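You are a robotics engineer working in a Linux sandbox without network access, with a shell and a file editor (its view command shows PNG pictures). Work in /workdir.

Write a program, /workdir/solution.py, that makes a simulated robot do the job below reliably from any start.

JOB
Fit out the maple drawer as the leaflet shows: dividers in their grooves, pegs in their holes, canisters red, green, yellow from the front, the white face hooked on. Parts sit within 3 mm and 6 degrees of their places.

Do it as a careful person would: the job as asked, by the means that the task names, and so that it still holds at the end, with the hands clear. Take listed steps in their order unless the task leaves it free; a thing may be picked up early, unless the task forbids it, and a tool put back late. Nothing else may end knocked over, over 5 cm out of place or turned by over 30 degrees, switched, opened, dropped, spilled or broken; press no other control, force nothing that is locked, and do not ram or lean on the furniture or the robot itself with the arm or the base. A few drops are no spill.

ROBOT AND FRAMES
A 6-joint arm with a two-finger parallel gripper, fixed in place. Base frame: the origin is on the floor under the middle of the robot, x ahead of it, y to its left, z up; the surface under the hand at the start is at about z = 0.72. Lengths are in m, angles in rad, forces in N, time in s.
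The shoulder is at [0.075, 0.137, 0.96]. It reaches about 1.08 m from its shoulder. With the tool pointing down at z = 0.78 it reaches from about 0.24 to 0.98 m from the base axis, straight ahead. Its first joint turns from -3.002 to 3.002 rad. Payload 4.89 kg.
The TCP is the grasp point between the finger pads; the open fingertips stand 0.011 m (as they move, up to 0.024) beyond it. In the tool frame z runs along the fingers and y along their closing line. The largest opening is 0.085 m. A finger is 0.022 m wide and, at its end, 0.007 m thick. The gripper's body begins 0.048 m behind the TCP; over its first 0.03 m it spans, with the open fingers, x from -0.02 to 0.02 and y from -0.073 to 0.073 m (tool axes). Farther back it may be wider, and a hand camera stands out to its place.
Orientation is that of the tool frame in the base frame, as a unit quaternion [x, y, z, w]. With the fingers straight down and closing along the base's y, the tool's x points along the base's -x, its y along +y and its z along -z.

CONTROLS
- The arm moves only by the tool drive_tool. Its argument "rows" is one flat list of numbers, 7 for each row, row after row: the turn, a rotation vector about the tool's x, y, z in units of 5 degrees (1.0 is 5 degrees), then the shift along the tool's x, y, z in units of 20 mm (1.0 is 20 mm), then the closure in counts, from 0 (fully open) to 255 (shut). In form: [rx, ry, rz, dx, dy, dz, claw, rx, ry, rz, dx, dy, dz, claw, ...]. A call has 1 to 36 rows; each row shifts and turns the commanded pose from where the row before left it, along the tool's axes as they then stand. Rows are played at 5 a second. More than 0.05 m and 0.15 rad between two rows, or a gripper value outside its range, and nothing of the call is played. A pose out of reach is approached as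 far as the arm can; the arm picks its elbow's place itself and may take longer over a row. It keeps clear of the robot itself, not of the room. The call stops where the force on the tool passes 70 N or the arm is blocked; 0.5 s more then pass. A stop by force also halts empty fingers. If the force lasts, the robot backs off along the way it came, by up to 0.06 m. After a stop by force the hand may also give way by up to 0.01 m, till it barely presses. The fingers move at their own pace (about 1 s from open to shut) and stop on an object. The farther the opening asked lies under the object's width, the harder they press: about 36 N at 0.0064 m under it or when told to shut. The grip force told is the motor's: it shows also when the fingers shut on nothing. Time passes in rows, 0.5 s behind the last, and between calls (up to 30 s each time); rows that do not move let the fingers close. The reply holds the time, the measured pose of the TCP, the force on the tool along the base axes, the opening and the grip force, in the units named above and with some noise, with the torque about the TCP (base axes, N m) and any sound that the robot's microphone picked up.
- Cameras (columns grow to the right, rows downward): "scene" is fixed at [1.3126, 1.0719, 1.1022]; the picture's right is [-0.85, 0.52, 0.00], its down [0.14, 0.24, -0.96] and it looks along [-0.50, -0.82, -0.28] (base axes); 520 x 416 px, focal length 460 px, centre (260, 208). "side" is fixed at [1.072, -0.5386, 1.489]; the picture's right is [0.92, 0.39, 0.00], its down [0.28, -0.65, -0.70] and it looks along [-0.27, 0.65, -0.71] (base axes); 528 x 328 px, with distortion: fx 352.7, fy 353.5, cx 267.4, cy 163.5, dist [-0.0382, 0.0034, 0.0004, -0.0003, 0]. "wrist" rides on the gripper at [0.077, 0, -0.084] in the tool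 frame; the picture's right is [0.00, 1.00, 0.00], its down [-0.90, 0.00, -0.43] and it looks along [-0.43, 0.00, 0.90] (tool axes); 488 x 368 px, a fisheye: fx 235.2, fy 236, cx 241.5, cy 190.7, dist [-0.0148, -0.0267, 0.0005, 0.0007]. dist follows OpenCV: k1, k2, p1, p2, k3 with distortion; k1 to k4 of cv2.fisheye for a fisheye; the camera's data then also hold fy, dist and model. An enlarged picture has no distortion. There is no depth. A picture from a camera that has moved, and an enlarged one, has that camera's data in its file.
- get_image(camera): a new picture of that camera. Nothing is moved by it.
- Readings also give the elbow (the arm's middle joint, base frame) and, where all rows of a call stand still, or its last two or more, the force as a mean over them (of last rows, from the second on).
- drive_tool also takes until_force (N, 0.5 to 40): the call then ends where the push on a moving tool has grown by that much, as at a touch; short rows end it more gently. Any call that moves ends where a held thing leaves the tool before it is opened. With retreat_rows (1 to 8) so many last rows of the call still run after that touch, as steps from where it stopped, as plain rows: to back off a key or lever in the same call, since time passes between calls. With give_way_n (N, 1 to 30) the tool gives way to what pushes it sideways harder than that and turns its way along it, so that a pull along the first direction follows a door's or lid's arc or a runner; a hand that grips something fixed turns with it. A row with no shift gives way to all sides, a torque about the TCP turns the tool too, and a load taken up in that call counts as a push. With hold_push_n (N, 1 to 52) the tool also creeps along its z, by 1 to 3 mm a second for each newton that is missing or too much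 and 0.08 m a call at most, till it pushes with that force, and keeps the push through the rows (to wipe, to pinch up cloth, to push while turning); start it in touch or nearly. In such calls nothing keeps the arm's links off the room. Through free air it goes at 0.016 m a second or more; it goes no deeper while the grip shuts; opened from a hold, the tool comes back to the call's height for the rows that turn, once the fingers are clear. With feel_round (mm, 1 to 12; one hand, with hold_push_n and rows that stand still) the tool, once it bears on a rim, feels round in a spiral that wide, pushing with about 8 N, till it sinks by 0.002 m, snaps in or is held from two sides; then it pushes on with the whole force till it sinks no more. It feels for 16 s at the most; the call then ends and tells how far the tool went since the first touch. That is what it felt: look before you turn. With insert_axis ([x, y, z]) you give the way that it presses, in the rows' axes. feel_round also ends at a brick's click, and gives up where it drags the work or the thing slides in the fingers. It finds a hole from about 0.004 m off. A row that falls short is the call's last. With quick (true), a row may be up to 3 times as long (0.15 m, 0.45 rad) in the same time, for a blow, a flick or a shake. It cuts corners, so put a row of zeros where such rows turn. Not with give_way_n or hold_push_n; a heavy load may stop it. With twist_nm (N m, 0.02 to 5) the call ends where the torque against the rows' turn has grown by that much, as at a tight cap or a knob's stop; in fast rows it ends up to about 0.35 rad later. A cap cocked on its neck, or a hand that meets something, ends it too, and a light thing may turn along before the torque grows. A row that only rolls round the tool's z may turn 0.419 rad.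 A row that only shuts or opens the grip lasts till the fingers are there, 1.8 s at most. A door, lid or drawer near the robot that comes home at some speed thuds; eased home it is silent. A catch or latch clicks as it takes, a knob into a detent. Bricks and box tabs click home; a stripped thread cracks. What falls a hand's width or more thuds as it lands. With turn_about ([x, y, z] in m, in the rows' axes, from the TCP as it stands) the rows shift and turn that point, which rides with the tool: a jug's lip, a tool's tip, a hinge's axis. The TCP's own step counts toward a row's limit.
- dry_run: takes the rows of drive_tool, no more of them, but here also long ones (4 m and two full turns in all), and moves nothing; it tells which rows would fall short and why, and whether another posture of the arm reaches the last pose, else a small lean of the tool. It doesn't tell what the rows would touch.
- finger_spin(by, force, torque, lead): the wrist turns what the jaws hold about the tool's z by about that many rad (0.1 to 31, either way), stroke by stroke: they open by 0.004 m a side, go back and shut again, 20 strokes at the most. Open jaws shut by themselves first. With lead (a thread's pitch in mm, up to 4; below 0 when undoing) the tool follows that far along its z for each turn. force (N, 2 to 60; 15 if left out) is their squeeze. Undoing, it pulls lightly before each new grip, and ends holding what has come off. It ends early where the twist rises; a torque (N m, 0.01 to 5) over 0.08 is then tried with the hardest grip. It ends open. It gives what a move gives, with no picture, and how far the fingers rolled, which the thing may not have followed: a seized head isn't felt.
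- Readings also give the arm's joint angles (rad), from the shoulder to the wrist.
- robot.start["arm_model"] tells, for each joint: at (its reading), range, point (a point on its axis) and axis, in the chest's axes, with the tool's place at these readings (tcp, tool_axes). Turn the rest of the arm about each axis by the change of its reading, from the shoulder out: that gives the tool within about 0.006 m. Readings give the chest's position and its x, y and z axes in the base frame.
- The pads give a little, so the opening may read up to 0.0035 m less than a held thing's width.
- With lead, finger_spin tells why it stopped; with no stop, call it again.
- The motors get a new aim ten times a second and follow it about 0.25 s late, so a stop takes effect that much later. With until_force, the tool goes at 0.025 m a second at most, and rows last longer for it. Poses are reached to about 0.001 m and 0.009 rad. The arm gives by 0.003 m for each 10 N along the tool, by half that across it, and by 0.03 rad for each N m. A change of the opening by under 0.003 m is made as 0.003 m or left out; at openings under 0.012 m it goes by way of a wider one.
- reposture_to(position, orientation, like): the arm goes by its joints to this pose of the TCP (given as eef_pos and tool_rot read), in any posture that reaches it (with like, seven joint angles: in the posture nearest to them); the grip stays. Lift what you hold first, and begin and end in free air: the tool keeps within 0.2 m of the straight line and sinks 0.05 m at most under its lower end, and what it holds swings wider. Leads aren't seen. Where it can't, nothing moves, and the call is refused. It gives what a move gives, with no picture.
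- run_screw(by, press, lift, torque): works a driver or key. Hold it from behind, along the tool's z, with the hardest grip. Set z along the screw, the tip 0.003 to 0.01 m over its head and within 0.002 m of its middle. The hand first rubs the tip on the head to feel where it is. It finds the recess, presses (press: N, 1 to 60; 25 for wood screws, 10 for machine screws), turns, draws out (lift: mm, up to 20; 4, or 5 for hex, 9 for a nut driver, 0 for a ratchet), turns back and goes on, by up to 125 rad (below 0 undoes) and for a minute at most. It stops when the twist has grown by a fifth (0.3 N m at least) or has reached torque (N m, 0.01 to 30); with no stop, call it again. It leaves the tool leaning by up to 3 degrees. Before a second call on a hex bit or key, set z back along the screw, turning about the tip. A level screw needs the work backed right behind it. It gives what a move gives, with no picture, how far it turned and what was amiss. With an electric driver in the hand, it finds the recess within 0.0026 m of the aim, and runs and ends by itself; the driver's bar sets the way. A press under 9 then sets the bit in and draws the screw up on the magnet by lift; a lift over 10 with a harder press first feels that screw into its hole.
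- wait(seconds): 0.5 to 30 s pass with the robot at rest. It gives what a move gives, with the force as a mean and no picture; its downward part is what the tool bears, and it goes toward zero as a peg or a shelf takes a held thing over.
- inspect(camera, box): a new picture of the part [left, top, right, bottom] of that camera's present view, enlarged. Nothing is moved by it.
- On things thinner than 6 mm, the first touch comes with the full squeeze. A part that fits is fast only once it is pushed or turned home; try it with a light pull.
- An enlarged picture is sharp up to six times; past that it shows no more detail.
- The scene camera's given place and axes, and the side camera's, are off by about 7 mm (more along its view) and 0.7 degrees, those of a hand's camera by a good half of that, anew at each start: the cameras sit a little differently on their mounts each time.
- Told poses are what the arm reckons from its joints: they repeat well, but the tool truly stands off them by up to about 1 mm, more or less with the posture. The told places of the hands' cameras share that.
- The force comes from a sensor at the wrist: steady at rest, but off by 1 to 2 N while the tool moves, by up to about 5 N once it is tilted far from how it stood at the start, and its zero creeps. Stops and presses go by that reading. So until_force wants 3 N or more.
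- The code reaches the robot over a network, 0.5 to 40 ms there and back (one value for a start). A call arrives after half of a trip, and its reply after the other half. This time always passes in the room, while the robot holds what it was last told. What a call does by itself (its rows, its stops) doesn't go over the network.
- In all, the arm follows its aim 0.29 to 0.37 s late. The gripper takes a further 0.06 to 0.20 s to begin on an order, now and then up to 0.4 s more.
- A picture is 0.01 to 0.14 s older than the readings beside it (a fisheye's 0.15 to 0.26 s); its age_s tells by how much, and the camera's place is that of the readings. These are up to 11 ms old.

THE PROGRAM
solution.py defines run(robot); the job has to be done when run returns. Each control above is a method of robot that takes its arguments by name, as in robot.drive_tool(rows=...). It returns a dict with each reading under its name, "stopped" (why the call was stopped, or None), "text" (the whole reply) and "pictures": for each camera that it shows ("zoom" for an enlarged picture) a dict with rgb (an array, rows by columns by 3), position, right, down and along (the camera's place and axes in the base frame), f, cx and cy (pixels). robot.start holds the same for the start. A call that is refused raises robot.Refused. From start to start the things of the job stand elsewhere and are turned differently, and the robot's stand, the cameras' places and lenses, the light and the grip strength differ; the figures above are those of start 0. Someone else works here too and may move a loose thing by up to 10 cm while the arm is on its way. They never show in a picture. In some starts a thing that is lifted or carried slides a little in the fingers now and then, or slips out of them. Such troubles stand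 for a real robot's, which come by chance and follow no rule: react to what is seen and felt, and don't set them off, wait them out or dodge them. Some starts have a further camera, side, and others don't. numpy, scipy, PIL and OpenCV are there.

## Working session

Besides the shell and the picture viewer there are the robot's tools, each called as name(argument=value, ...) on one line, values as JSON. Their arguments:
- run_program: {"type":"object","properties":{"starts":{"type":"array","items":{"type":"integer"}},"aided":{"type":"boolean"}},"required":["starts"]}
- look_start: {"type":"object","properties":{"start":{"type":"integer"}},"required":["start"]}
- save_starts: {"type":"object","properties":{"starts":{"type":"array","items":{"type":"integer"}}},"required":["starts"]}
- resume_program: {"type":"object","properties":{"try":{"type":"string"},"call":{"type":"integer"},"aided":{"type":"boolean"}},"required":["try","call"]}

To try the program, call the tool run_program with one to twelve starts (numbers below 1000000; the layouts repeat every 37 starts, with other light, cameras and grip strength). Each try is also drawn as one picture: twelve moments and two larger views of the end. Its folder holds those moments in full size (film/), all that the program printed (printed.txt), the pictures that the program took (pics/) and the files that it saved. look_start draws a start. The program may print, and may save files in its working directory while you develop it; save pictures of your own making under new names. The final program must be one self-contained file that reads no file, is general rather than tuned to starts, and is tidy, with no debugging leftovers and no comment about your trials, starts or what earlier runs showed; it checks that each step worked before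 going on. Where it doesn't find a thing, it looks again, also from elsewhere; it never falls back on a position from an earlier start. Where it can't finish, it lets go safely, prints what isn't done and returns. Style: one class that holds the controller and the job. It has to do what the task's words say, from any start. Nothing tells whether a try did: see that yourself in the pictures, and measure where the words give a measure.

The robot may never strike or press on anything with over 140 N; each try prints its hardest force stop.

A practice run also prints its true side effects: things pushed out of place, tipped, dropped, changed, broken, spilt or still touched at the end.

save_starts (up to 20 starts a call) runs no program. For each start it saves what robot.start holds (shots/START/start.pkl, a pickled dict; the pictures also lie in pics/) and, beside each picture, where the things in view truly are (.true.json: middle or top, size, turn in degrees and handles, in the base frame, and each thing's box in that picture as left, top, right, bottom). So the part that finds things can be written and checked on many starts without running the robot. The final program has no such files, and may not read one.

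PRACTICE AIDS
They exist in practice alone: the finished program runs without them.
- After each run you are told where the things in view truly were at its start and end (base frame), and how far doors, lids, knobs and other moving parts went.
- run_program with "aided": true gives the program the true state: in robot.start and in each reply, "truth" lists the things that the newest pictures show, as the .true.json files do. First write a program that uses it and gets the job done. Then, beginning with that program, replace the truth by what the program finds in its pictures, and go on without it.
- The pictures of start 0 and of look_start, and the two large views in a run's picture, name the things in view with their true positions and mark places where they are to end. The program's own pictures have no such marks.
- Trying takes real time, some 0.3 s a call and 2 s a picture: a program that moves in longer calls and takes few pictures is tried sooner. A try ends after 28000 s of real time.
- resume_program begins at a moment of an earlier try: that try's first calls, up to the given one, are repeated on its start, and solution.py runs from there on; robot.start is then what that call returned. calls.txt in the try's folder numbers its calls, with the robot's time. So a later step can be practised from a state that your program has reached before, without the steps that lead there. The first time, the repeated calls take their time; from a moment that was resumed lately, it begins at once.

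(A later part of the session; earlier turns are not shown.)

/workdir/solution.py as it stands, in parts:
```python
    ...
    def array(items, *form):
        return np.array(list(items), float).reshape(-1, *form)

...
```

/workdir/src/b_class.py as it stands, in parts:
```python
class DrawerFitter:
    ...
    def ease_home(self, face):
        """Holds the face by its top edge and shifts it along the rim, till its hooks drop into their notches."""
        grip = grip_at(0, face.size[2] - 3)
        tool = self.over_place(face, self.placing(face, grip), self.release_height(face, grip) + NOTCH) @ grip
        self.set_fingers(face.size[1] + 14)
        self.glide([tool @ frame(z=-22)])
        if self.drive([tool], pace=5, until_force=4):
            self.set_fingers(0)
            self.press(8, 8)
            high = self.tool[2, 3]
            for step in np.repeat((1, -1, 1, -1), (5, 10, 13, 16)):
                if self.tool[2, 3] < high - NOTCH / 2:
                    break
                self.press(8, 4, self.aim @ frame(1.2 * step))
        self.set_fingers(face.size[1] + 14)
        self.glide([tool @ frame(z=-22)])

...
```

```bash
cd /workdir && grep -v "^  *fit\|^  *scan" runs/058_start103/dev.txt | cut -c1-140 | awk '/^>|RESULT/{print; next} {print}' | head -150
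```

```text
  #348 t546.7 3r [936.  179.3 857.7] F [0.25, -0.63, 0.28] T [0.14, 0.06, -0.01] w0.0 
> is_seated white face t547
> feel_height white face t547
  #349 t548.0 3r [935.  179.8 860.5] F [-0.16, -0.73, -0.58] T [0.08, -0.02, 0.0] w0.0 
  #350 t551.4 14r hold_push_n=8 [936.3 180.6 842.3] F [-0.64, -0.66, 4.88] T [0.1, 0.17, 0.01] w0.0 
  #351 t552.7 3r [935.9 180.6 859.9] F [0.25, -0.51, -0.07] T [0.06, 0.07, 0.0] w0.0 
> ease_home white face t553
  #352 t554.1 1r [935.9 180.5 859.9] F [0.29, -0.56, -0.39] T [0.12, 0.05, 0.01] w32.0 
  #353 t555.4 3r [934.5 179.9 852.5] F [0.47, -0.56, 0.21] T [0.09, 0.09, 0.0] w32.0 
  #354 t557.0 5r until_force=4 [935.9 179.9 830.5] F [-0.2, -0.9, 0.4] T [0.12, -0.01, 0.01] w32.0 
  #355 t558.3 1r [936.1 179.9 830.8] F [0.87, -0.59, 0.93] T [0.06, -0.01, -0.02] w18.3 
  #356 t560.5 8r hold_push_n=8 [936.2 179.9 830.8] F [0.23, -0.52, 7.03] T [0.06, 0.12, -0.02] w18.3 
  #357 t562.2 5r hold_push_n=8 [936.1 179.9 830.8] F [1.25, -3.13, 8.33] T [0.07, 0.17, -0.01] w18.3 
  #358 t563.8 5r hold_push_n=8 [936.2 179.9 830.8] F [-0.45, -5.21, 7.84] T [0.08, 0.15, -0.01] w17.9 
  #359 t565.5 5r hold_push_n=8 [936.1 182.8 824.8] F [0.2, -2.89, 3.83] T [0.06, 0.28, -0.06] w17.9 
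  #360 t567.4 1r [936.1 182.8 824.8] F [0.41, -0.68, 0.45] T [0.1, 0.05, 0.02] w31.6 
  #361 t568.6 3r [934.9 179.8 852.6] F [0.17, -1.12, -0.09] T [0.11, 0.06, 0.01] w31.6 
> feel_height white face t569
  #362 t569.9 3r [934.6 179.9 860.9] F [0.78, -0.8, -0.54] T [0.16, 0.19, 0.0] w0.0 
  #363 t573.4 14r hold_push_n=8 [935.9 180.2 836.4] F [-0.25, -0.72, 4.19] T [0.15, 0.16, 0.01] w0.0 
  #364 t574.6 3r [935.4 180.5 859.6] F [0.6, -0.47, -0.15] T [0.09, 0.12, -0.01] w0.0 
RESULT natural True
  #365 t575.9 1r [935.4 180.4 859.6] F [0.76, -0.62, -0.43] T [0.07, 0.08, -0.01] w32.0 
  #366 t577.1 3r [937.4 179.8 851.8] F [0.41, -0.65, 0.03] T [0.06, 0.06, 0.01] w32.0 
  #367 t579.4 8r [937.  179.7 822.9] F [0.19, -0.44, -0.17] T [0.08, 0.0, 0.02] w32.0 
  #368 t580.6 1r [937.1 179.7 823. ] F [0.19, -0.36, -0.08] T [0.05, 0.03, 0.01] w17.9 
  #369 t582.6 7r [937.5 179.7 832.2] F [0.71, -1.04, -4.18] T [0.11, 0.14, -0.01] w17.9 
  #370 t584.1 4r [937.7 182.2 831.8] F [0.73, -0.5, -4.22] T [0.02, 0.06, -0.01] w17.9 
  #371 t585.5 4r [937.2 182.8 829.8] F [0.79, -0.42, -3.83] T [0.03, 0.17, 0.0] w17.9 
  #372 t586.8 1r [937.2 182.8 829.8] F [0.7, -0.34, -0.46] T [0.06, 0.07, 0.0] w31.6 
  #373 t588.0 3r [936.6 179.6 851.2] F [0.13, -0.61, 0.08] T [0.07, 0.06, 0.0] w31.6 
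> is_seated white face t588
> feel_height white face t588
  #374 t589.3 3r [937.1 179.5 859.8] F [0.68, -0.5, 0.19] T [0.08, 0.08, -0.01] w0.0 
  #375 t592.8 14r hold_push_n=8 [936.8 179.4 842.3] F [0.06, -0.61, 4.97] T [0.05, 0.18, 0.0] w0.0 
  #376 t594.0 3r [936.9 179.6 860.4] F [0.23, -1.0, -0.04] T [0.08, 0.01, 0.0] w0.0 
> ease_home white face t594
  #377 t595.5 1r [936.8 179.6 860.4] F [0.46, -0.69, -0.33] T [0.07, 0.08, -0.01] w32.0 
  #378 t596.7 3r [937.  179.6 852.1] F [0.59, -0.53, 0.2] T [0.07, 0.05, 0.02] w32.0 
  #379 t598.4 5r until_force=4 [937.2 180.  830.2] F [0.9, -0.9, 0.3] T [0.12, 0.13, 0.01] w32.0 
  #380 t599.6 1r [937.2 180.  829.8] F [0.62, -0.32, 0.46] T [0.08, 0.04, 0.02] w17.9 
  #381 t601.9 8r hold_push_n=8 [937.3 180.  829.8] F [-0.66, -0.3, 7.37] T [0.08, 0.16, 0.0] w17.9 
  #382 t603.5 5r hold_push_n=8 [937.2 180.  829.8] F [0.33, -3.01, 8.29] T [0.07, 0.18, 0.04] w17.9 
  #383 t605.1 5r hold_push_n=8 [937.4 180.3 829.8] F [-1.24, -4.88, 7.93] T [0.08, 0.09, 0.02] w17.9 
  #384 t606.8 5r hold_push_n=8 [937.6 182.  829.8] F [0.14, -4.51, 8.02] T [0.1, 0.17, 0.0] w17.9 
  #385 t608.5 5r hold_push_n=8 [937.7 182.4 829.8] F [-0.84, -5.2, 8.03] T [0.18, 0.18, 0.03] w17.9 
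  #386 t610.1 5r hold_push_n=8 [937.7 184.2 829.7] F [0.3, -4.86, 7.92] T [0.18, 0.16, -0.01] w17.9 
  #387 t611.8 5r hold_push_n=8 [937.7 184.3 829.7] F [0.12, -3.37, 8.11] T [0.06, 0.14, 0.02] w17.9 
  #388 t613.4 5r hold_push_n=8 [937.7 184.3 829.7] F [0.67, 1.09, 8.12] T [0.04, 0.13, -0.02] w17.9 
  #389 t615.0 5r hold_push_n=8 [937.5 183.9 829.8] F [2.36, 3.23, 7.77] T [0.1, 0.04, -0.01] w17.9 
  #390 t616.7 5r hold_push_n=8 [937.6 183.8 829.7] F [-0.49, 4.06, 8.22] T [0.05, 0.11, -0.05] w17.9 
  #391 t618.4 5r hold_push_n=8 [937.3 181.9 829.7] F [0.51, 4.16, 7.94] T [0.05, 0.19, -0.01] w17.9 
  #392 t620.0 5r hold_push_n=8 [937.2 181.  829.6] F [0.81, 4.07, 7.84] T [0.12, 0.22, -0.01] w17.9 
  #393 t621.7 5r hold_push_n=8 [937.1 179.4 829.7] F [0.87, 4.53, 8.17] T [0.15, 0.19, -0.04] w17.9 
  #394 t623.3 5r hold_push_n=8 [937.1 178.5 829.7] F [0.54, 4.83, 8.12] T [0.08, 0.15, -0.02] w17.9 
  #395 t625.0 5r hold_push_n=8 [936.9 177.4 829.5] F [0.52, 4.78, 8.12] T [0.05, 0.09, 0.0] w17.9 
  #396 t626.6 5r hold_push_n=8 [936.8 174.9 823.7] F [0.01, 2.52, 4.63] T [0.14, 0.25, 0.01] w17.9 
  #397 t628.1 1r [936.8 175.  823.6] F [0.78, -0.42, 0.45] T [0.05, 0.05, 0.02] w31.6 
  #398 t629.3 3r [937.1 180.5 850.5] F [0.31, -0.16, 0.37] T [-0.03, 0.04, 0.0] w31.6 
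> feel_height white face t629
  #399 t630.6 3r [936.7 180.4 858.7] F [-0.01, -1.06, 0.23] T [0.15, -0.01, 0.0] w0.0 
  #400 t634.0 14r hold_push_n=8 [937.4 180.  836.3] F [-0.13, -0.73, 3.79] T [0.04, 0.13, -0.01] w0.0 
  #401 t635.3 3r [937.4 179.2 859.6] F [0.32, -0.5, 0.75] T [0.04, 0.05, 0.0] w0.0 
RESULT 2.5 0 True
  #402 t636.8 1r [937.4 179.2 859.6] F [0.39, -0.33, 0.54] T [0.01, 0.05, -0.01] w32.0 
  #403 t638.0 3r [936.6 179.7 852.5] F [0.57, -1.23, 0.23] T [0.18, 0.1, 0.0] w32.0 
  #404 t640.2 8r [937.1 180.5 823.6] F [0.76, -0.85, 0.43] T [0.09, 0.08, 0.0] w32.0 
  #405 t641.5 1r [937.1 180.5 823.7] F [0.81, -0.84, 0.59] T [0.08, 0.08, 0.02] w17.9 
  #406 t643.6 7r [937.2 180.3 832.5] F [0.25, -0.66, -3.63] T [0.13, 0.03, -0.01] w17.9 
  #407 t645.0 4r [937.  176.4 832.7] F [1.28, -0.79, -3.95] T [0.14, 0.11, 0.02] w17.9 
  #408 t646.5 4r [936.9 176.5 829.9] F [0.4, -0.19, -3.81] T [-0.02, 0.03, 0.01] w17.9 
  #409 t647.7 1r [937.1 176.5 830.3] F [0.07, -0.45, -0.74] T [0.08, -0.01, 0.01] w31.6 
  #410 t649.0 3r [937.3 179.8 851.9] F [0.42, -0.36, 0.12] T [0.05, 0.09, 0.0] w31.6 
> is_seated white face t649
> feel_height white face t649
  #411 t650.4 4r [930.2 179.7 859.7] F [1.06, -0.48, -0.01] T [0.05, 0.14, 0.02] w0.0 
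  #412 t653.9 14r hold_push_n=8 [932.8 179.7 842.6] F [-0.29, -0.52, 5.08] T [0.05, 0.23, 0.02] w0.0 
  #413 t655.1 3r [930.4 179.6 859.2] F [0.33, -0.68, 0.1] T [0.11, 0.12, 0.0] w0.0 
> ease_home white face t655
  #414 t656.6 1r [930.3 179.5 859.2] F [0.64, -0.86, -0.1] T [0.1, 0.1, 0.01] w32.0 
  #415 t657.8 3r [929.4 180.2 853. ] F [0.53, -0.24, 0.31] T [0.05, 0.1, 0.02] w32.0 
  #416 t659.5 5r until_force=4 [932.  179.9 831. ] F [0.5, -0.8, 0.2] T [0.12, 0.09, 0.03] w32.0 
  #417 t660.9 1r [933.4 179.8 832.5] F [3.76, -0.18, 1.63] T [-0.01, 0.06, -0.02] w18.7 
  #418 t663.2 8r hold_push_n=8 [933.6 179.8 832.4] F [2.97, -0.44, 7.5] T [0.04, 0.23, -0.01] w18.7 
  #419 t664.8 5r hold_push_n=8 [933.7 179.9 832.4] F [1.51, -2.65, 8.79] T [0.06, 0.26, 0.01] w18.7 
  #420 t666.5 5r hold_push_n=8 [933.6 180.  832.4] F [2.26, -5.12, 8.26] T [-0.02, 0.26, 0.04] w18.7 
  #421 t668.1 5r hold_push_n=8 [933.8 181.3 831.9] F [2.32, -5.33, 8.22] T [0.05, 0.24, 0.07] w18.7 
  #422 t669.8 5r hold_push_n=8 [933.8 181.4 831.9] F [2.72, -5.14, 8.68] T [0.0, 0.3, 0.04] w18.7 
  #423 t671.4 5r hold_push_n=8 [933.8 183.  832. ] F [4.19, -6.11, 8.28] T [0.07, 0.32, 0.03] w19.1 
  #424 t673.1 5r hold_push_n=8 [933.7 183.1 832. ] F [4.34, -4.2, 8.48] T [0.07, 0.26, 0.01] w19.1 
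  #425 t674.7 5r hold_push_n=8 [933.7 183.1 832. ] F [3.54, -1.33, 8.78] T [0.03, 0.32, 0.02] w19.1 
  #426 t676.4 5r hold_push_n=8 [933.8 183.1 831.9] F [4.04, 0.91, 8.89] T [0.02, 0.38, 0.01] w19.1 
  #427 t678.0 5r hold_push_n=8 [933.7 183.  832. ] F [3.86, 3.48, 8.51] T [0.02, 0.25, 0.0] w19.1 
  #428 t679.7 5r hold_push_n=8 [933.6 182.8 832. ] F [4.48, 5.51, 8.62] T [0.05, 0.22, -0.01] w19.1 
  #429 t681.3 5r hold_push_n=8 [933.8 180.9 831.9] F [3.79, 5.16, 8.36] T [0.09, 0.25, 0.01] w19.1 
  #430 t683.0 5r hold_push_n=8 [933.9 178.8 832. ] F [2.68, 4.32, 8.75] T [0.08, 0.26, 0.03] w19.1 
  #431 t684.6 5r hold_push_n=8 [933.8 178.7 832.1] F [4.14, 5.74, 8.46] T [0.04, 0.25, -0.01] w19.1 
  #432 t686.3 5r hold_push_n=8 [933.8 177.4 831.4] F [3.25, 5.92, 8.35] T [-0.02, 0.23, 0.0] w19.1 
  #433 t687.9 5r hold_push_n=8 [933.8 175.8 831.2] F [1.62, 4.76, 8.39] T [0.11, 0.34, 0.07] w19.1 
  #434 t689.6 5r hold_push_n=8 [933.8 175.8 831.2] F [1.58, 1.43, 8.29] T [0.12, 0.35, 0.04] w19.1 
  #435 t691.2 5r hold_push_n=8 [933.8 175.8 831.2] F [2.49, -1.41, 8.62] T [0.14, 0.31, 0.06] w19.1 
  #436 t692.9 5r hold_push_n=8 [933.8 175.8 831.2] F [1.02, -3.36, 8.32] T [0.15, 0.34, 0.05] w19.1 
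  #437 t694.5 5r hold_push_n=8 [933.8 175.9 831.2] F [2.21, -5.9, 8.23] T [0.18, 0.28, 0.06] w19.1 
  #438 t696.1 5r hold_push_n=8 [933.9 176.9 831.4] F [1.67, -5.72, 8.28] T [0.03, 0.21, 0.04] w19.1 
  #439 t697.8 5r hold_push_n=8 [933.7 178.2 831.3] F [1.69, -5.45, 8.01] T [0.01, 0.22, 0.02] w19.1 
  #440 t699.5 5r hold_push_n=8 [933.9 179.4 831.5] F [1.42, -6.01, 8.14] T [0.05, 0.25, 0.03] w19.1 
  #441 t701.1 5r hold_push_n=8 [933.8 181.  831.3] F [2.29, -5.58, 8.48] T [0.06, 0.31, 0.02] w19.1 
  #442 t702.8 5r hold_push_n=8 [933.9 182.2 831.2] F [2.02, -5.76, 8.5] T [0.08, 0.33, 0.05] w19.1 
  #443 t704.4 5r hold_push_n=8 [934.1 183.5 831.4] F [1.79, -5.78, 7.75] T [0.06, 0.28, 0.05] w19.1 
  #444 t706.0 5r hold_push_n=8 [933.4 186.  827.1] F [0.38, -4.13, 5.06] T [0.01, 0.36, 0.07] w18.3 
  #445 t707.7 1r [933.4 186.  827. ] F [1.03, -0.99, -0.1] T [0.09, 0.07, 0.02] w32.0 
  #446 t709.0 3r [929.1 179.7 853.4] F [0.53, -0.55, -0.16] T [0.16, 0.11, 0.03] w32.0 
> feel_height white face t709
  #447 t710.2 3r [930.4 180.2 859.3] F [0.4, -0.5, -0.66] T [0.08, -0.01, 0.01] w0.0 
  #448 t713.7 14r hold_push_n=8 [933.5 179.9 836.5] F [-0.22, -0.58, 4.27] T [0.15, 0.16, 0.04] w0.0 
  #449 t714.9 3r [930.3 180.  859.2] F [0.56, -0.38, -0.82] T [0.08, 0.1, 0.0] w0.0 
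RESULT -3.5 8 True
  #450 t716.4 1r [930.3 180.  859.2] F [0.83, -0.53, -1.19] T [0.1, 0.11, 0.0] w32.0 
  #451 t717.8 4r [936.8 180.2 851.6] F [0.28, -0.49, -0.12] T [0.05, 0.07, 0.0] w32.0 
  #452 t720.1 8r [936.9 179.7 824.3] F [0.9, -0.69, 0.11] T [0.13, 0.13, 0.02] w32.0 
  #453 t721.3 1r [937.  179.7 824.4] F [1.17, -0.68, 0.28] T [0.11, 0.12, 0.03] w17.9 
  #454 t723.4 7r [937.1 180.  833.2] F [0.63, -0.7, -4.72] T [0.07, 0.06, -0.02] w17.9 
  #455 t725.0 5r [936.8 183.8 832.3] F [1.27, -0.68, -3.66] T [0.11, 0.17, 0.0] w17.9 
  #456 t726.5 4r [937.3 183.8 830.6] F [1.01, -0.75, -3.92] T [0.06, 0.09, 0.0] w17.9 
  #457 t727.7 1r [937.3 183.8 830.7] F [0.88, -0.83, -0.51] T [0.12, 0.12, -0.01] w31.6 
  #458 t729.0 3r [937.1 179.1 852.1] F [0.79, -0.67, -0.3] T [0.05, 0.13, 0.01] w31.6 
> is_seated white face t729
> feel_height white face t729
  #459 t730.4 4r [927.  179.7 859.3] F [1.3, -0.28, -0.21] T [0.03, 0.18, 0.01] w0.0 
  #460 t733.9 14r hold_push_n=8 [931.7 180.1 842.3] F [-0.31, -0.46, 5.08] T [0.13, 0.17, 0.03] w0.0 
  #461 t735.1 3r [926.8 180.  859.3] F [0.05, -0.77, -0.27] T [0.14, 0.06, 0.01] w0.0 
> ease_home white face t735
  #462 t736.6 1r [926.8 180.  859.3] F [0.19, -0.67, -0.29] T [0.1, 0.03, 0.01] w32.0 
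  #463 t737.8 3r [925.7 179.5 853.2] F [0.96, -0.97, 0.19] T [0.16, 0.16, 0.04] w32.0 
  #464 t739.5 5r until_force=4 [930.  179.6 832.2] F [1.5, 0.1, 0.3] T [0.0, 0.24, 0.03] w32.0 
  #465 t740.7 1r [931.8 179.7 834.3] F [4.57, -0.99, 1.64] T [-0.02, 0.03, 0.07] w19.1 
  #466 t743.0 8r hold_push_n=8 [932.  179.7 834.2] F [2.53, -1.18, 7.94] T [-0.07, 0.25, 0.03] w19.1 
  #467 t744.6 5r hold_push_n=8 [932.1 179.7 834.1] F [0.81, -3.38, 8.81] T [0.0, 0.39, 0.05] w19.1 
  #468 t746.2 5r hold_push_n=8 [932.1 180.  834.1] F [1.09, -5.73, 8.64] T [0.03, 0.31, 0.08] w19.1 
  #469 t747.9 5r hold_push_n=8 [932.  181.7 833.9] F [1.88, -4.04, 8.02] T [0.05, 0.18, 0.01] w19.1 
  #470 t749.5 5r hold_push_n=8 [932.  181.9 833.9] F [0.68, -5.96, 8.6] T [0.07, 0.25, 0.06] w19.1 
  #471 t751.2 5r hold_push_n=8 [932.2 183.9 833.7] F [2.35, -5.3, 8.58] T [0.01, 0.12, 0.05] w19.1 
  #472 t752.9 5r hold_push_n=8 [932.2 184.  833.7] F [1.16, -2.04, 8.63] T [-0.02, 0.16, 0.02] w19.1 
  #473 t754.5 5r hold_push_n=8 [932.1 183.9 833.7] F [2.86, 0.06, 8.75] T [0.0, 0.17, 0.03] w19.1 
  #474 t756.1 5r hold_push_n=8 [932.1 183.9 833.7] F [1.86, 2.83, 8.83] T [-0.05, 0.13, 0.0] w19.1 
  #475 t757.8 5r hold_push_n=8 [932.1 183.8 833.7] F [3.78, 5.07, 8.42] T [0.01, 0.12, -0.01] w19.1 
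  #476 t759.5 5r hold_push_n=8 [932.1 182.1 833.5] F [1.96, 4.51, 8.56] T [0.13, 0.13, 0.04] w19.1 
  #477 t761.1 5r hold_push_n=8 [932.1 181.7 833.5] F [0.56, 5.18, 8.82] T [0.11, 0.13, 0.02] w19.1 
  #478 t762.7 5r hold_push_n=8 [931.9 179.5 833.3] F [1.99, 4.55, 8.18] T [0.09, 0.16, -0.01] w19.1 
  #479 t764.4 5r hold_push_n=8 [932.  179.1 833.3] F [1.06, 5.78, 8.23] T [0.14, 0.14, 0.02] w19.1 
```

```bash
cd /workdir && sed -i 's/np.repeat((1, -1, 1, -1), (5, 10, 13, 16))/np.repeat((1, -1, 1, -1), (5, 11, 15, 19))/' src/b_class.py && python3 build.py && awk 'length>120' solution.py | wc -l && (python3 -m pyflakes solution.py 2>&1 | head -5); grep -n -i -E "open\(|pickle|truth|debug|trial|RESUME" solution.py; python3 -c "import solution; print('imports ok', [n for n in dir(solution) if isinstance(getattr(solution,n),type) and getattr(solution,n).__module__=='solution'])"; sed -n '/def ease_home/,/the job/p' solution.py; sed -n '/def is_seated/,/def straighten/p' solution.py; cp solution.py solution_final_v15.py
```

```text
0
python3.13: No module named pyflakes
imports ok ['DrawerFitter']
    def ease_home(self, face):
        """Holds the face by its top edge and shifts it along the rim, till its hooks drop into their notches."""
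        grip = grip_at(0, face.size[2] - 3)
        tool = self.over_place(face, self.placing(face, grip), self.release_height(face, grip) + NOTCH) @ grip
        self.set_fingers(face.size[1] + 14)
        self.glide([tool @ frame(z=-22)])
        if self.drive([tool], pace=5, until_force=4):
            self.set_fingers(0)
            self.press(8, 8)
            high = self.tool[2, 3]
            for step in np.repeat((1, -1, 1, -1), (5, 11, 15, 19)):
                if self.tool[2, 3] < high - NOTCH / 2:
                    break
                self.press(8, 4, self.aim @ frame(1.2 * step))
        self.set_fingers(face.size[1] + 14)
        self.glide([tool @ frame(z=-22)])

    # ------------------------------------------------------------- the job
    def is_seated(self, part, went_deep):
        """Checks a part that was just put in: by sight, and by touch where that leaves a doubt."""
        if part is self.face:
            height = self.feel_height(part)
            if abs(height - NOTCH) < 3.5:
                self.ease_home(part)
                height = self.feel_height(part)
            return abs(height) < 2.5
        if self.shows_in_place(part) and (went_deep or part.kind == "canister"):
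            return True
        return part.kind != "canister" and abs(self.feel_height(part)) < 2

    def straighten(self, peg):
```

run_program(starts=[121,123,125,128,129,131,132,133,134,135])

```text
start 121: the program ran to its end; ended at 529 s after 350 calls; force stops 0; side effects: none; picture: runs/059_start121/film.png
truly, at the start (base frame, m): long notched divider middle [0.939, -0.17, 0.748], turned 83.0 degrees; long plain divider middle [0.944, -0.131, 0.748], turned 83.0 degrees; long plain divider middle [0.934, -0.21, 0.748], turned 83.0 degrees; short notched divider middle [0.923, -0.289, 0.748], turned 83.0 degrees; short notched divider middle [0.928, -0.25, 0.748], turned 83.0 degrees; walnut cup peg middle [0.766, -0.263, 0.759], turned 79.0 degrees; walnut cup peg middle [0.719, -0.254, 0.759], turned 79.0 degrees; walnut cup peg middle [0.777, -0.21, 0.759], turned 79.0 degrees; walnut cup peg middle [0.73, -0.2, 0.759], turned 79.0 degrees; walnut cup peg middle [0.787, -0.156, 0.759], turned 79.0 degrees; walnut cup peg middle [0.74, -0.146, 0.759], turned 79.0 degrees; red canister middle [0.856, 0.496, 0.754], turned 96.0 degrees; green canister middle [0.688, 0.45, 0.754], turned 83.0 degrees; yellow canister middle [0.975, 0.441, 0.754], turned 175.0 degrees; white drawer face middle [0.841, 0.331, 0.771], turned -173.0 degrees; leaflet middle [0.564, -0.02, 0.853], turned 95.0 degrees
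truly, at the end (base frame, m): long notched divider middle [0.864, -0.011, 0.75], turned 90.0 degrees; long plain divider middle [0.864, 0.055, 0.75], turned 90.0 degrees; long plain divider middle [0.864, 0.119, 0.75], turned 90.0 degrees; short notched divider middle [0.898, -0.01, 0.75], turned 180.0 degrees; short notched divider middle [0.83, -0.01, 0.75], turned 180.0 degrees; walnut cup peg middle [0.801, 0.205, 0.763], turned 119.0 degrees; walnut cup peg middle [0.864, 0.151, 0.763], turned 119.0 degrees; walnut cup peg middle [0.802, 0.151, 0.763], turned 120.0 degrees; walnut cup peg middle [0.926, 0.205, 0.763], turned 120.0 degrees; walnut cup peg middle [0.864, 0.205, 0.763], turned 65.0 degrees; walnut cup peg middle [0.926, 0.151, 0.763], turned 70.0 degrees; red canister middle [0.929, 0.088, 0.762], turned 90.0 degrees; green canister middle [0.864, 0.088, 0.762], turned 90.0 degrees; yellow canister middle [0.799, 0.087, 0.762], turned 90.0 degrees; white drawer face middle [0.99, 0.081, 0.768], turned 90.0 degrees; maple drawer box middle [0.864, 0.082, 0.759], turned 90.0 degrees
second plain divider: the second plain divider slipped out of the fingers
The drawer is fitted out.

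start 123: the program ran to its end; ended at 582 s after 362 calls; force stops 0; side effects: none; picture: runs/059_start123/film.png
truly, at the start (base frame, m): long notched divider middle [0.805, -0.179, 0.748], turned 84.0 degrees; long plain divider middle [0.81, -0.14, 0.748], turned 84.0 degrees; long plain divider middle [0.801, -0.219, 0.748], turned 84.0 degrees; short notched divider middle [0.792, -0.299, 0.748], turned 84.0 degrees; short notched divider middle [0.796, -0.259, 0.748], turned 84.0 degrees; walnut cup peg middle [0.655, -0.316, 0.759], turned 99.0 degrees; walnut cup peg middle [0.608, -0.323, 0.759], turned 99.0 degrees; walnut cup peg middle [0.647, -0.262, 0.759], turned 99.0 degrees; walnut cup peg middle [0.599, -0.269, 0.759], turned 99.0 degrees; walnut cup peg middle [0.638, -0.207, 0.759], turned 99.0 degrees; walnut cup peg middle [0.591, -0.215, 0.759], turned 99.0 degrees; red canister middle [0.754, 0.471, 0.754], turned -86.0 degrees; green canister middle [0.583, 0.471, 0.754], turned 69.0 degrees; yellow canister middle [0.853, 0.491, 0.754], turned 146.0 degrees; white drawer face middle [0.765, 0.361, 0.771], turned 174.0 degrees; peg block middle [0.623, -0.265, 0.728], turned 99.0 degrees
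truly, at the end (base frame, m): long notched divider middle [0.767, -0.016, 0.75], turned 90.0 degrees; long plain divider middle [0.767, 0.05, 0.75], turned 90.0 degrees; long plain divider middle [0.766, 0.114, 0.75], turned 90.0 degrees; short notched divider middle [0.801, -0.016, 0.75], turned 180.0 degrees; short notched divider middle [0.733, -0.015, 0.75], turned 0.0 degrees; walnut cup peg middle [0.704, 0.2, 0.763], turned 151.0 degrees; walnut cup peg middle [0.766, 0.146, 0.763], turned 151.0 degrees; walnut cup peg middle [0.705, 0.146, 0.763], turned 121.0 degrees; walnut cup peg middle [0.828, 0.2, 0.763], turned 121.0 degrees; walnut cup peg middle [0.766, 0.2, 0.763], turned 121.0 degrees; walnut cup peg middle [0.829, 0.146, 0.763], turned 121.0 degrees; red canister middle [0.833, 0.082, 0.762], turned -90.0 degrees; green canister middle [0.767, 0.082, 0.762], turned 90.0 degrees; yellow canister middle [0.701, 0.083, 0.762], turned 90.0 degrees; white drawer face middle [0.892, 0.077, 0.767], turned 90.0 degrees; maple drawer box middle [0.766, 0.077, 0.759], turned 90.0 degrees
back short divider: the back short divider slipped out of the fingers
The drawer is fitted out.

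start 125: the program ran to its end; ended at 483 s after 316 calls; force stops 0; side effects: none; picture: runs/059_start125/film.png
truly, at the start (base frame, m): long notched divider middle [0.867, -0.164, 0.748], turned 99.0 degrees; long plain divider middle [0.86, -0.125, 0.748], turned 99.0 degrees; long plain divider middle [0.873, -0.204, 0.748], turned 99.0 degrees; short notched divider middle [0.886, -0.283, 0.748], turned 99.0 degrees; short notched divider middle [0.879, -0.243, 0.748], turned 99.0 degrees; walnut cup peg middle [0.642, -0.272, 0.759], turned 72.0 degrees; walnut cup peg middle [0.597, -0.257, 0.759], turned 72.0 degrees; walnut cup peg middle [0.66, -0.22, 0.759], turned 72.0 degrees; walnut cup peg middle [0.614, -0.205, 0.759], turned 72.0 degrees; walnut cup peg middle [0.677, -0.168, 0.759], turned 72.0 degrees; walnut cup peg middle [0.631, -0.153, 0.759], turned 72.0 degrees; red canister middle [0.809, 0.543, 0.754], turned 68.0 degrees; green canister middle [0.683, 0.529, 0.754], turned 104.0 degrees; yellow canister middle [0.944, 0.527, 0.754], turned 61.0 degrees; white drawer face middle [0.822, 0.414, 0.771], turned -173.0 degrees; peg block middle [0.637, -0.212, 0.728], turned 72.0 degrees
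truly, at the end (base frame, m): long notched divider middle [0.816, 0.037, 0.75], turned 90.0 degrees; long plain divider middle [0.815, 0.103, 0.75], turned 90.0 degrees; long plain divider middle [0.816, 0.166, 0.75], turned 90.0 degrees; short notched divider middle [0.85, 0.037, 0.75], turned 180.0 degrees; short notched divider middle [0.782, 0.037, 0.75], turned 180.0 degrees; walnut cup peg middle [0.753, 0.254, 0.763], turned 121.0 degrees; walnut cup peg middle [0.815, 0.2, 0.763], turned 121.0 degrees; walnut cup peg middle [0.753, 0.199, 0.763], turned 90.0 degrees; walnut cup peg middle [0.877, 0.254, 0.763], turned 91.0 degrees; walnut cup peg middle [0.816, 0.253, 0.763], turned 91.0 degrees; walnut cup peg middle [0.877, 0.2, 0.763], turned 91.0 degrees; red canister middle [0.881, 0.135, 0.762], turned 90.0 degrees; green canister middle [0.816, 0.136, 0.762], turned 90.0 degrees; yellow canister middle [0.751, 0.136, 0.762], turned 90.0 degrees; white drawer face middle [0.941, 0.13, 0.768], turned 90.0 degrees; maple drawer box middle [0.815, 0.13, 0.759], turned 90.0 degrees
The drawer is fitted out.

start 128: the program ran to its end; ended at 450 s after 302 calls; force stops 0; side effects: none; picture: runs/059_start128/film.png
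truly, at the start (base frame, m): long notched divider middle [0.779, -0.039, 0.748], turned 98.0 degrees; long plain divider middle [0.774, 0.001, 0.748], turned 98.0 degrees; long plain divider middle [0.785, -0.078, 0.748], turned 98.0 degrees; short notched divider middle [0.796, -0.157, 0.748], turned 98.0 degrees; short notched divider middle [0.791, -0.118, 0.748], turned 98.0 degrees; walnut cup peg middle [0.584, -0.165, 0.759], turned 79.0 degrees; walnut cup peg middle [0.536, -0.156, 0.759], turned 79.0 degrees; walnut cup peg middle [0.594, -0.111, 0.759], turned 79.0 degrees; walnut cup peg middle [0.547, -0.102, 0.759], turned 79.0 degrees; walnut cup peg middle [0.604, -0.057, 0.759], turned 79.0 degrees; walnut cup peg middle [0.557, -0.048, 0.759], turned 79.0 degrees; red canister middle [0.728, 0.597, 0.754], turned 54.0 degrees; green canister middle [0.492, 0.615, 0.754], turned -47.0 degrees; yellow canister middle [0.847, 0.542, 0.754], turned 105.0 degrees; white drawer face middle [0.674, 0.447, 0.771], turned -178.0 degrees; leaflet middle [0.376, 0.248, 0.853], turned 88.0 degrees
truly, at the end (base frame, m): long notched divider middle [0.715, 0.138, 0.75], turned 90.0 degrees; long plain divider middle [0.716, 0.204, 0.75], turned 90.0 degrees; long plain divider middle [0.716, 0.267, 0.75], turned 90.0 degrees; short notched divider middle [0.749, 0.137, 0.75], turned -180.0 degrees; short notched divider middle [0.681, 0.137, 0.75], turned -180.0 degrees; walnut cup peg middle [0.654, 0.352, 0.763], turned 120.0 degrees; walnut cup peg middle [0.715, 0.299, 0.763], turned 120.0 degrees; walnut cup peg middle [0.654, 0.299, 0.763], turned 90.0 degrees; walnut cup peg middle [0.777, 0.353, 0.763], turned 90.0 degrees; walnut cup peg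 middle [0.716, 0.353, 0.763], turned 90.0 degrees; walnut cup peg middle [0.778, 0.299, 0.763], turned 90.0 degrees; red canister middle [0.782, 0.236, 0.762], turned 90.0 degrees; green canister middle [0.716, 0.236, 0.762], turned -90.0 degrees; yellow canister middle [0.649, 0.236, 0.762], turned 90.0 degrees; white drawer face middle [0.841, 0.23, 0.768], turned 90.0 degrees; maple drawer box middle [0.715, 0.23, 0.759], turned 90.0 degrees
The drawer is fitted out.

start 129: the program ran to its end; ended at 626 s after 416 calls; force stops 0; side effects: none; picture: runs/059_start129/film.png
truly, at the start (base frame, m): long notched divider middle [0.79, -0.215, 0.748], turned 101.0 degrees; long plain divider middle [0.782, -0.176, 0.748], turned 101.0 degrees; long plain divider middle [0.798, -0.255, 0.748], turned 101.0 degrees; short notched divider middle [0.813, -0.333, 0.748], turned 101.0 degrees; short notched divider middle [0.805, -0.294, 0.748], turned 101.0 degrees; walnut cup peg middle [0.583, -0.302, 0.759], turned 86.0 degrees; walnut cup peg middle [0.535, -0.298, 0.759], turned 86.0 degrees; walnut cup peg middle [0.587, -0.247, 0.759], turned 86.0 degrees; walnut cup peg middle [0.539, -0.243, 0.759], turned 86.0 degrees; walnut cup peg middle [0.591, -0.192, 0.759], turned 86.0 degrees; walnut cup peg middle [0.543, -0.188, 0.759], turned 86.0 degrees; red canister middle [0.723, 0.454, 0.754], turned 137.0 degrees; green canister middle [0.614, 0.485, 0.754], turned -146.0 degrees; yellow canister middle [0.836, 0.493, 0.754], turned 136.0 degrees; white drawer face middle [0.732, 0.325, 0.771], turned 174.0 degrees; leaflet middle [0.374, 0.037, 0.853], turned 91.0 degrees
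truly, at the end (base frame, m): long notched divider middle [0.714, -0.012, 0.75], turned 90.0 degrees; long plain divider middle [0.714, 0.053, 0.75], turned 89.0 degrees; long plain divider middle [0.715, 0.117, 0.75], turned 90.0 degrees; short notched divider middle [0.747, -0.012, 0.75], turned 179.0 degrees; short notched divider middle [0.679, -0.012, 0.75], turned 179.0 degrees; walnut cup peg middle [0.653, 0.204, 0.763], turned 121.0 degrees; walnut cup peg middle [0.715, 0.149, 0.763], turned 120.0 degrees; walnut cup peg middle [0.653, 0.15, 0.763], turned 120.0 degrees; walnut cup peg middle [0.777, 0.203, 0.763], turned 121.0 degrees; walnut cup peg middle [0.715, 0.203, 0.763], turned 120.0 degrees; walnut cup peg middle [0.777, 0.149, 0.763], turned 120.0 degrees; red canister middle [0.78, 0.086, 0.762], turned 89.0 degrees; green canister middle [0.715, 0.086, 0.762], turned -90.0 degrees; yellow canister middle [0.649, 0.086, 0.762], turned 90.0 degrees; white drawer face middle [0.839, 0.08, 0.768], turned 90.0 degrees; maple drawer box middle [0.714, 0.08, 0.759], turned 90.0 degrees
second plain divider: the second plain divider slipped out of the fingers
yellow canister: the yellow canister slipped out of the fingers
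The drawer is fitted out.

start 131: the program ran to its end; ended at 489 s after 324 calls; force stops 0; side effects: none; picture: runs/059_start131/film.png
truly, at the start (base frame, m): long notched divider middle [0.893, -0.133, 0.748], turned 87.0 degrees; long plain divider middle [0.895, -0.093, 0.748], turned 87.0 degrees; long plain divider middle [0.891, -0.173, 0.748], turned 87.0 degrees; short notched divider middle [0.888, -0.253, 0.748], turned 87.0 degrees; short notched divider middle [0.889, -0.213, 0.748], turned 87.0 degrees; walnut cup peg middle [0.738, -0.139, 0.759], turned 109.0 degrees; walnut cup peg middle [0.693, -0.155, 0.759], turned 109.0 degrees; walnut cup peg middle [0.721, -0.087, 0.759], turned 109.0 degrees; walnut cup peg middle [0.675, -0.103, 0.759], turned 109.0 degrees; walnut cup peg middle [0.703, -0.035, 0.759], turned 109.0 degrees; walnut cup peg middle [0.657, -0.051, 0.759], turned 109.0 degrees; red canister middle [0.815, 0.565, 0.754], turned 90.0 degrees; green canister middle [0.689, 0.557, 0.754], turned 40.0 degrees; yellow canister middle [0.913, 0.568, 0.754], turned 109.0 degrees; white drawer face middle [0.82, 0.411, 0.771], turned -174.0 degrees; white tube bulb middle [0.695, -0.46, 0.775], turned 90.0 degrees
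truly, at the end (base frame, m): long notched divider middle [0.816, 0.088, 0.75], turned 90.0 degrees; long plain divider middle [0.816, 0.154, 0.75], turned 90.0 degrees; long plain divider middle [0.817, 0.217, 0.75], turned 90.0 degrees; short notched divider middle [0.851, 0.089, 0.75], turned 180.0 degrees; short notched divider middle [0.782, 0.089, 0.75], turned -180.0 degrees; walnut cup peg middle [0.755, 0.304, 0.763], turned 121.0 degrees; walnut cup peg middle [0.817, 0.25, 0.763], turned 120.0 degrees; walnut cup peg middle [0.755, 0.25, 0.763], turned 120.0 degrees; walnut cup peg middle [0.878, 0.304, 0.763], turned 120.0 degrees; walnut cup peg middle [0.817, 0.304, 0.763], turned 119.0 degrees; walnut cup peg middle [0.878, 0.25, 0.763], turned 120.0 degrees; red canister middle [0.882, 0.186, 0.762], turned 90.0 degrees; green canister middle [0.817, 0.187, 0.762], turned 91.0 degrees; yellow canister middle [0.751, 0.186, 0.762], turned 90.0 degrees; white drawer face middle [0.942, 0.181, 0.768], turned 90.0 degrees; maple drawer box middle [0.816, 0.18, 0.759], turned 90.0 degrees
The drawer is fitted out.

start 132: the program ran to its end; ended at 587 s after 369 calls; force stops 0; side effects: none; picture: runs/059_start132/film.png
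truly, at the start (base frame, m): long notched divider middle [0.811, -0.144, 0.748], turned 84.0 degrees; long plain divider middle [0.815, -0.104, 0.748], turned 84.0 degrees; long plain divider middle [0.807, -0.184, 0.748], turned 84.0 degrees; short notched divider middle [0.799, -0.263, 0.748], turned 84.0 degrees; short notched divider middle [0.803, -0.223, 0.748], turned 84.0 degrees; walnut cup peg middle [0.653, -0.276, 0.759], turned 83.0 degrees; walnut cup peg middle [0.606, -0.27, 0.759], turned 83.0 degrees; walnut cup peg middle [0.66, -0.221, 0.759], turned 83.0 degrees; walnut cup peg middle [0.613, -0.216, 0.759], turned 83.0 degrees; walnut cup peg middle [0.667, -0.167, 0.759], turned 83.0 degrees; walnut cup peg middle [0.619, -0.161, 0.759], turned 83.0 degrees; red canister middle [0.759, 0.493, 0.754], turned 58.0 degrees; green canister middle [0.601, 0.499, 0.754], turned -80.0 degrees; yellow canister middle [0.925, 0.469, 0.754], turned 87.0 degrees; white drawer face middle [0.723, 0.387, 0.771], turned 179.0 degrees; peg block middle [0.636, -0.218, 0.728], turned 83.0 degrees
truly, at the end (base frame, m): long notched divider middle [0.766, 0.035, 0.75], turned 90.0 degrees; long plain divider middle [0.765, 0.1, 0.75], turned 90.0 degrees; long plain divider middle [0.766, 0.164, 0.75], turned 90.0 degrees; short notched divider middle [0.799, 0.035, 0.75], turned 180.0 degrees; short notched divider middle [0.732, 0.035, 0.75], turned 180.0 degrees; walnut cup peg middle [0.704, 0.251, 0.763], turned 120.0 degrees; walnut cup peg middle [0.766, 0.196, 0.763], turned 120.0 degrees; walnut cup peg middle [0.704, 0.196, 0.763], turned 121.0 degrees; walnut cup peg middle [0.828, 0.25, 0.763], turned 122.0 degrees; walnut cup peg middle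 [0.765, 0.251, 0.763], turned 121.0 degrees; walnut cup peg middle [0.828, 0.197, 0.763], turned 120.0 degrees; red canister middle [0.832, 0.133, 0.762], turned 90.0 degrees; green canister middle [0.766, 0.133, 0.762], turned -90.0 degrees; yellow canister middle [0.7, 0.133, 0.762], turned -90.0 degrees; white drawer face middle [0.891, 0.127, 0.768], turned 90.0 degrees; maple drawer box middle [0.765, 0.127, 0.759], turned 90.0 degrees
second plain divider: the second plain divider slipped out of the fingers
The drawer is fitted out.

start 133: the program ran to its end; ended at 499 s after 319 calls; force stops 0; side effects: none; picture: runs/059_start133/film.png
truly, at the start (base frame, m): long notched divider middle [0.906, -0.103, 0.748], turned 85.0 degrees; long plain divider middle [0.91, -0.063, 0.748], turned 85.0 degrees; long plain divider middle [0.903, -0.143, 0.748], turned 85.0 degrees; short notched divider middle [0.895, -0.222, 0.748], turned 85.0 degrees; short notched divider middle [0.899, -0.183, 0.748], turned 85.0 degrees; walnut cup peg middle [0.691, -0.169, 0.759], turned 95.0 degrees; walnut cup peg middle [0.643, -0.174, 0.759], turned 95.0 degrees; walnut cup peg middle [0.685, -0.114, 0.759], turned 95.0 degrees; walnut cup peg middle [0.638, -0.119, 0.759], turned 95.0 degrees; walnut cup peg middle [0.68, -0.06, 0.759], turned 95.0 degrees; walnut cup peg middle [0.633, -0.064, 0.759], turned 95.0 degrees; red canister middle [0.799, 0.575, 0.754], turned 89.0 degrees; green canister middle [0.63, 0.555, 0.754], turned 56.0 degrees; yellow canister middle [0.891, 0.556, 0.754], turned 75.0 degrees; white drawer face middle [0.733, 0.46, 0.771], turned 178.0 degrees; leaflet middle [0.496, 0.158, 0.853], turned 91.0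 degrees
truly, at the end (base frame, m): long notched divider middle [0.815, 0.088, 0.75], turned 90.0 degrees; long plain divider middle [0.816, 0.153, 0.75], turned 90.0 degrees; long plain divider middle [0.816, 0.216, 0.75], turned 90.0 degrees; short notched divider middle [0.85, 0.088, 0.75], turned 180.0 degrees; short notched divider middle [0.782, 0.088, 0.75], turned 180.0 degrees; walnut cup peg middle [0.754, 0.303, 0.763], turned 120.0 degrees; walnut cup peg middle [0.815, 0.249, 0.763], turned 120.0 degrees; walnut cup peg middle [0.754, 0.249, 0.763], turned 121.0 degrees; walnut cup peg middle [0.878, 0.303, 0.763], turned 120.0 degrees; walnut cup peg middle [0.815, 0.303, 0.763], turned 120.0 degrees; walnut cup peg middle [0.878, 0.249, 0.763], turned 121.0 degrees; red canister middle [0.881, 0.185, 0.762], turned 90.0 degrees; green canister middle [0.815, 0.186, 0.762], turned 90.0 degrees; yellow canister middle [0.751, 0.185, 0.762], turned 90.0 degrees; white drawer face middle [0.941, 0.18, 0.768], turned 90.0 degrees; maple drawer box middle [0.815, 0.18, 0.759], turned 90.0 degrees
yellow canister: the fingers did not shut on the yellow canister
The drawer is fitted out.

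start 134: the program ran to its end; ended at 710 s after 440 calls; force stops 0; side effects: none; picture: runs/059_start134/film.png
truly, at the start (base frame, m): long notched divider middle [0.881, -0.199, 0.748], turned 91.0 degrees; long plain divider middle [0.88, -0.159, 0.748], turned 91.0 degrees; long plain divider middle [0.882, -0.239, 0.748], turned 91.0 degrees; short notched divider middle [0.884, -0.319, 0.748], turned 91.0 degrees; short notched divider middle [0.883, -0.279, 0.748], turned 91.0 degrees; walnut cup peg middle [0.734, -0.281, 0.759], turned 94.0 degrees; walnut cup peg middle [0.686, -0.284, 0.759], turned 94.0 degrees; walnut cup peg middle [0.73, -0.226, 0.759], turned 94.0 degrees; walnut cup peg middle [0.682, -0.229, 0.759], turned 94.0 degrees; walnut cup peg middle [0.727, -0.171, 0.759], turned 94.0 degrees; walnut cup peg middle [0.679, -0.174, 0.759], turned 94.0 degrees; red canister middle [0.804, 0.486, 0.754], turned 130.0 degrees; green canister middle [0.704, 0.492, 0.754], turned 98.0 degrees; yellow canister middle [0.911, 0.473, 0.754], turned 69.0 degrees; white drawer face middle [0.776, 0.342, 0.771], turned -168.0 degrees; leaflet middle [0.502, 0.018, 0.853], turned 97.0 degrees
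truly, at the end (base frame, m): long notched divider middle [0.816, -0.013, 0.75], turned 90.0 degrees; long plain divider middle [0.816, 0.053, 0.75], turned 90.0 degrees; long plain divider middle [0.815, 0.116, 0.75], turned 90.0 degrees; short notched divider middle [0.85, -0.013, 0.75], turned 180.0 degrees; short notched divider middle [0.782, -0.012, 0.75], turned -180.0 degrees; walnut cup peg middle [0.753, 0.202, 0.763], turned 123.0 degrees; walnut cup peg middle [0.815, 0.149, 0.763], turned 121.0 degrees; walnut cup peg middle [0.753, 0.149, 0.763], turned 106.0 degrees; walnut cup peg middle [0.877, 0.203, 0.763], turned 120.0 degrees; walnut cup peg middle [0.815, 0.203, 0.763], turned 120.0 degrees; walnut cup peg middle [0.877, 0.149, 0.763], turned 120.0 degrees; red canister middle [0.881, 0.086, 0.762], turned 90.0 degrees; green canister middle [0.816, 0.085, 0.762], turned 90.0 degrees; yellow canister middle [0.749, 0.085, 0.762], turned -90.0 degrees; white drawer face middle [0.941, 0.08, 0.768], turned 90.0 degrees; maple drawer box middle [0.815, 0.08, 0.759], turned 90.0 degrees
first plain divider: the first plain divider slipped out of the fingers
second plain divider: the second plain divider slipped out of the fingers
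peg 5: the peg 5 slipped out of the fingers
The drawer is fitted out.

start 135: the program ran to its end; ended at 468 s after 321 calls; force stops 0; side effects: none; picture: runs/059_start135/film.png
truly, at the start (base frame, m): long notched divider middle [0.896, -0.17, 0.748], turned 83.0 degrees; long plain divider middle [0.901, -0.13, 0.748], turned 83.0 degrees; long plain divider middle [0.891, -0.209, 0.748], turned 83.0 degrees; short notched divider middle [0.881, -0.289, 0.748], turned 83.0 degrees; short notched divider middle [0.886, -0.249, 0.748], turned 83.0 degrees; walnut cup peg middle [0.676, -0.289, 0.759], turned 87.0 degrees; walnut cup peg middle [0.628, -0.286, 0.759], turned 87.0 degrees; walnut cup peg middle [0.679, -0.234, 0.759], turned 87.0 degrees; walnut cup peg middle [0.631, -0.232, 0.759], turned 87.0 degrees; walnut cup peg middle [0.682, -0.179, 0.759], turned 87.0 degrees; walnut cup peg middle [0.634, -0.177, 0.759], turned 87.0 degrees; red canister middle [0.82, 0.42, 0.754], turned 92.0 degrees; green canister middle [0.649, 0.477, 0.754], turned 54.0 degrees; yellow canister middle [0.936, 0.429, 0.754], turned 124.0 degrees; white drawer face middle [0.797, 0.322, 0.771], turned 175.0 degrees; leaflet middle [0.473, 0.066, 0.853], turned 87.0 degrees
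truly, at the end (base frame, m): long notched divider middle [0.815, -0.012, 0.75], turned 90.0 degrees; long plain divider middle [0.816, 0.054, 0.75], turned 90.0 degrees; long plain divider middle [0.816, 0.117, 0.75], turned 90.0 degrees; short notched divider middle [0.849, -0.013, 0.75], turned 180.0 degrees; short notched divider middle [0.781, -0.012, 0.75], turned -180.0 degrees; walnut cup peg middle [0.754, 0.204, 0.763], turned 120.0 degrees; walnut cup peg middle [0.816, 0.149, 0.763], turned 120.0 degrees; walnut cup peg middle [0.754, 0.149, 0.763], turned 122.0 degrees; walnut cup peg middle [0.878, 0.203, 0.763], turned 120.0 degrees; walnut cup peg middle [0.815, 0.203, 0.763], turned 121.0 degrees; walnut cup peg middle [0.878, 0.149, 0.763], turned 122.0 degrees; red canister middle [0.882, 0.085, 0.762], turned 90.0 degrees; green canister middle [0.816, 0.086, 0.762], turned 90.0 degrees; yellow canister middle [0.751, 0.085, 0.762], turned 90.0 degrees; white drawer face middle [0.94, 0.081, 0.768], turned 90.0 degrees; maple drawer box middle [0.815, 0.08, 0.759], turned 90.0 degrees
The drawer is fitted out.
```

```bash
cd /workdir && cmp solution.py solution_final_v15.py && echo same && cat > /tmp/chk.py <<'EOF'
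import numpy as np
# true end middles (mm) as told: drawer; notched, plain, plain, short, short; 6 pegs; red, green, yellow; face
E={121:[(864,82),(864,-11),(864,55),(864,119),(898,-10),(830,-10),(801,205),(864,151),(802,151),(926,205),(864,205),(926,151),(929,88),(864,88),(799,87),(990,81)],
123:[(766,77),(767,-16),(767,50),(766,114),(801,-16),(733,-15),(704,200),(766,146),(705,146),(828,200),(766,200),(829,146),(833,82),(767,82),(701,83),(892,77)],
125:[(815,130),(816,37),(815,103),(816,166),(850,37),(782,37),(753,254),(815,200),(753,199),(877,254),(816,253),(877,200),(881,135),(816,136),(751,136),(941,130)],
128:[(715,230),(715,138),(716,204),(716,267),(749,137),(681,137),(654,352),(715,299),(654,299),(777,353),(716,353),(778,299),(782,236),(716,236),(649,236),(841,230)],
129:[(714,80),(714,-12),(714,53),(715,117),(747,-12),(679,-12),(653,204),(715,149),(653,150),(777,203),(715,203),(777,149),(780,86),(715,86),(649,86),(839,80)],
131:[(816,180),(816,88),(816,154),(817,217),(851,89),(782,89),(755,304),(817,250),(755,250),(878,304),(817,304),(878,250),(882,186),(817,187),(751,186),(942,181)],
132:[(765,127),(766,35),(765,100),(766,164),(799,35),(732,35),(704,251),(766,196),(704,196),(828,250),(765,251),(828,197),(832,133),(766,133),(700,133),(891,127)],
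133:[(815,180),(815,88),(816,153),(816,216),(850,88),(782,88),(754,303),(815,249),(754,249),(878,303),(815,303),(878,249),(881,185),(815,186),(751,185),(941,180)],
134:[(815,80),(816,-13),(816,53),(815,116),(850,-13),(782,-12),(753,202),(815,149),(753,149),(877,203),(815,203),(877,149),(881,86),(816,85),(749,85),(941,80)],
135:[(815,80),(815,-12),(816,54),(816,117),(849,-13),(781,-12),(754,204),(816,149),(754,149),(878,203),(815,203),(878,149),(882,85),(816,86),(751,85),(940,81)]}
P=np.array([(0,-92.65),(0,-26.55),(0,36.35),(34,-92.45),(-34,-92.45),(-62,123),(0,69),(-62,69),(62,123),(0,123),(62,69),(66,4.9),(0,4.9),(-66,4.9),(125.3,0)])
for s,v in E.items():
    v=np.array(v,float); e=np.linalg.norm(v[1:]-v[0]-P,axis=1); print(s,'worst %.1f mm (part %d)'%(e.max(),e.argmax()))
EOF
python3 /tmp/chk.py; grep -h -i "force" runs/059_start*/printed.txt | head; ls runs/059_start134 runs/059_start134/film
```

```text
same
121 worst 1.5 mm (part 11)
123 worst 1.5 mm (part 13)
125 worst 2.3 mm (part 13)
128 worst 1.5 mm (part 11)
129 worst 1.5 mm (part 12)
131 worst 2.3 mm (part 12)
132 worst 1.5 mm (part 11)
133 worst 2.0 mm (part 13)
134 worst 1.1 mm (part 3)
135 worst 2.0 mm (part 13)
runs/059_start134:
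calls.txt
film
film.png
pics
printed.txt
solution.py

runs/059_start134/film:
00_0s.png
01_27s.png
02_66s.png
03_93s.png
04_119s.png
05_171s.png
06_218s.png
07_303s.png
08_377s.png
09_466s.png
10_646s.png
11_710s.png
```

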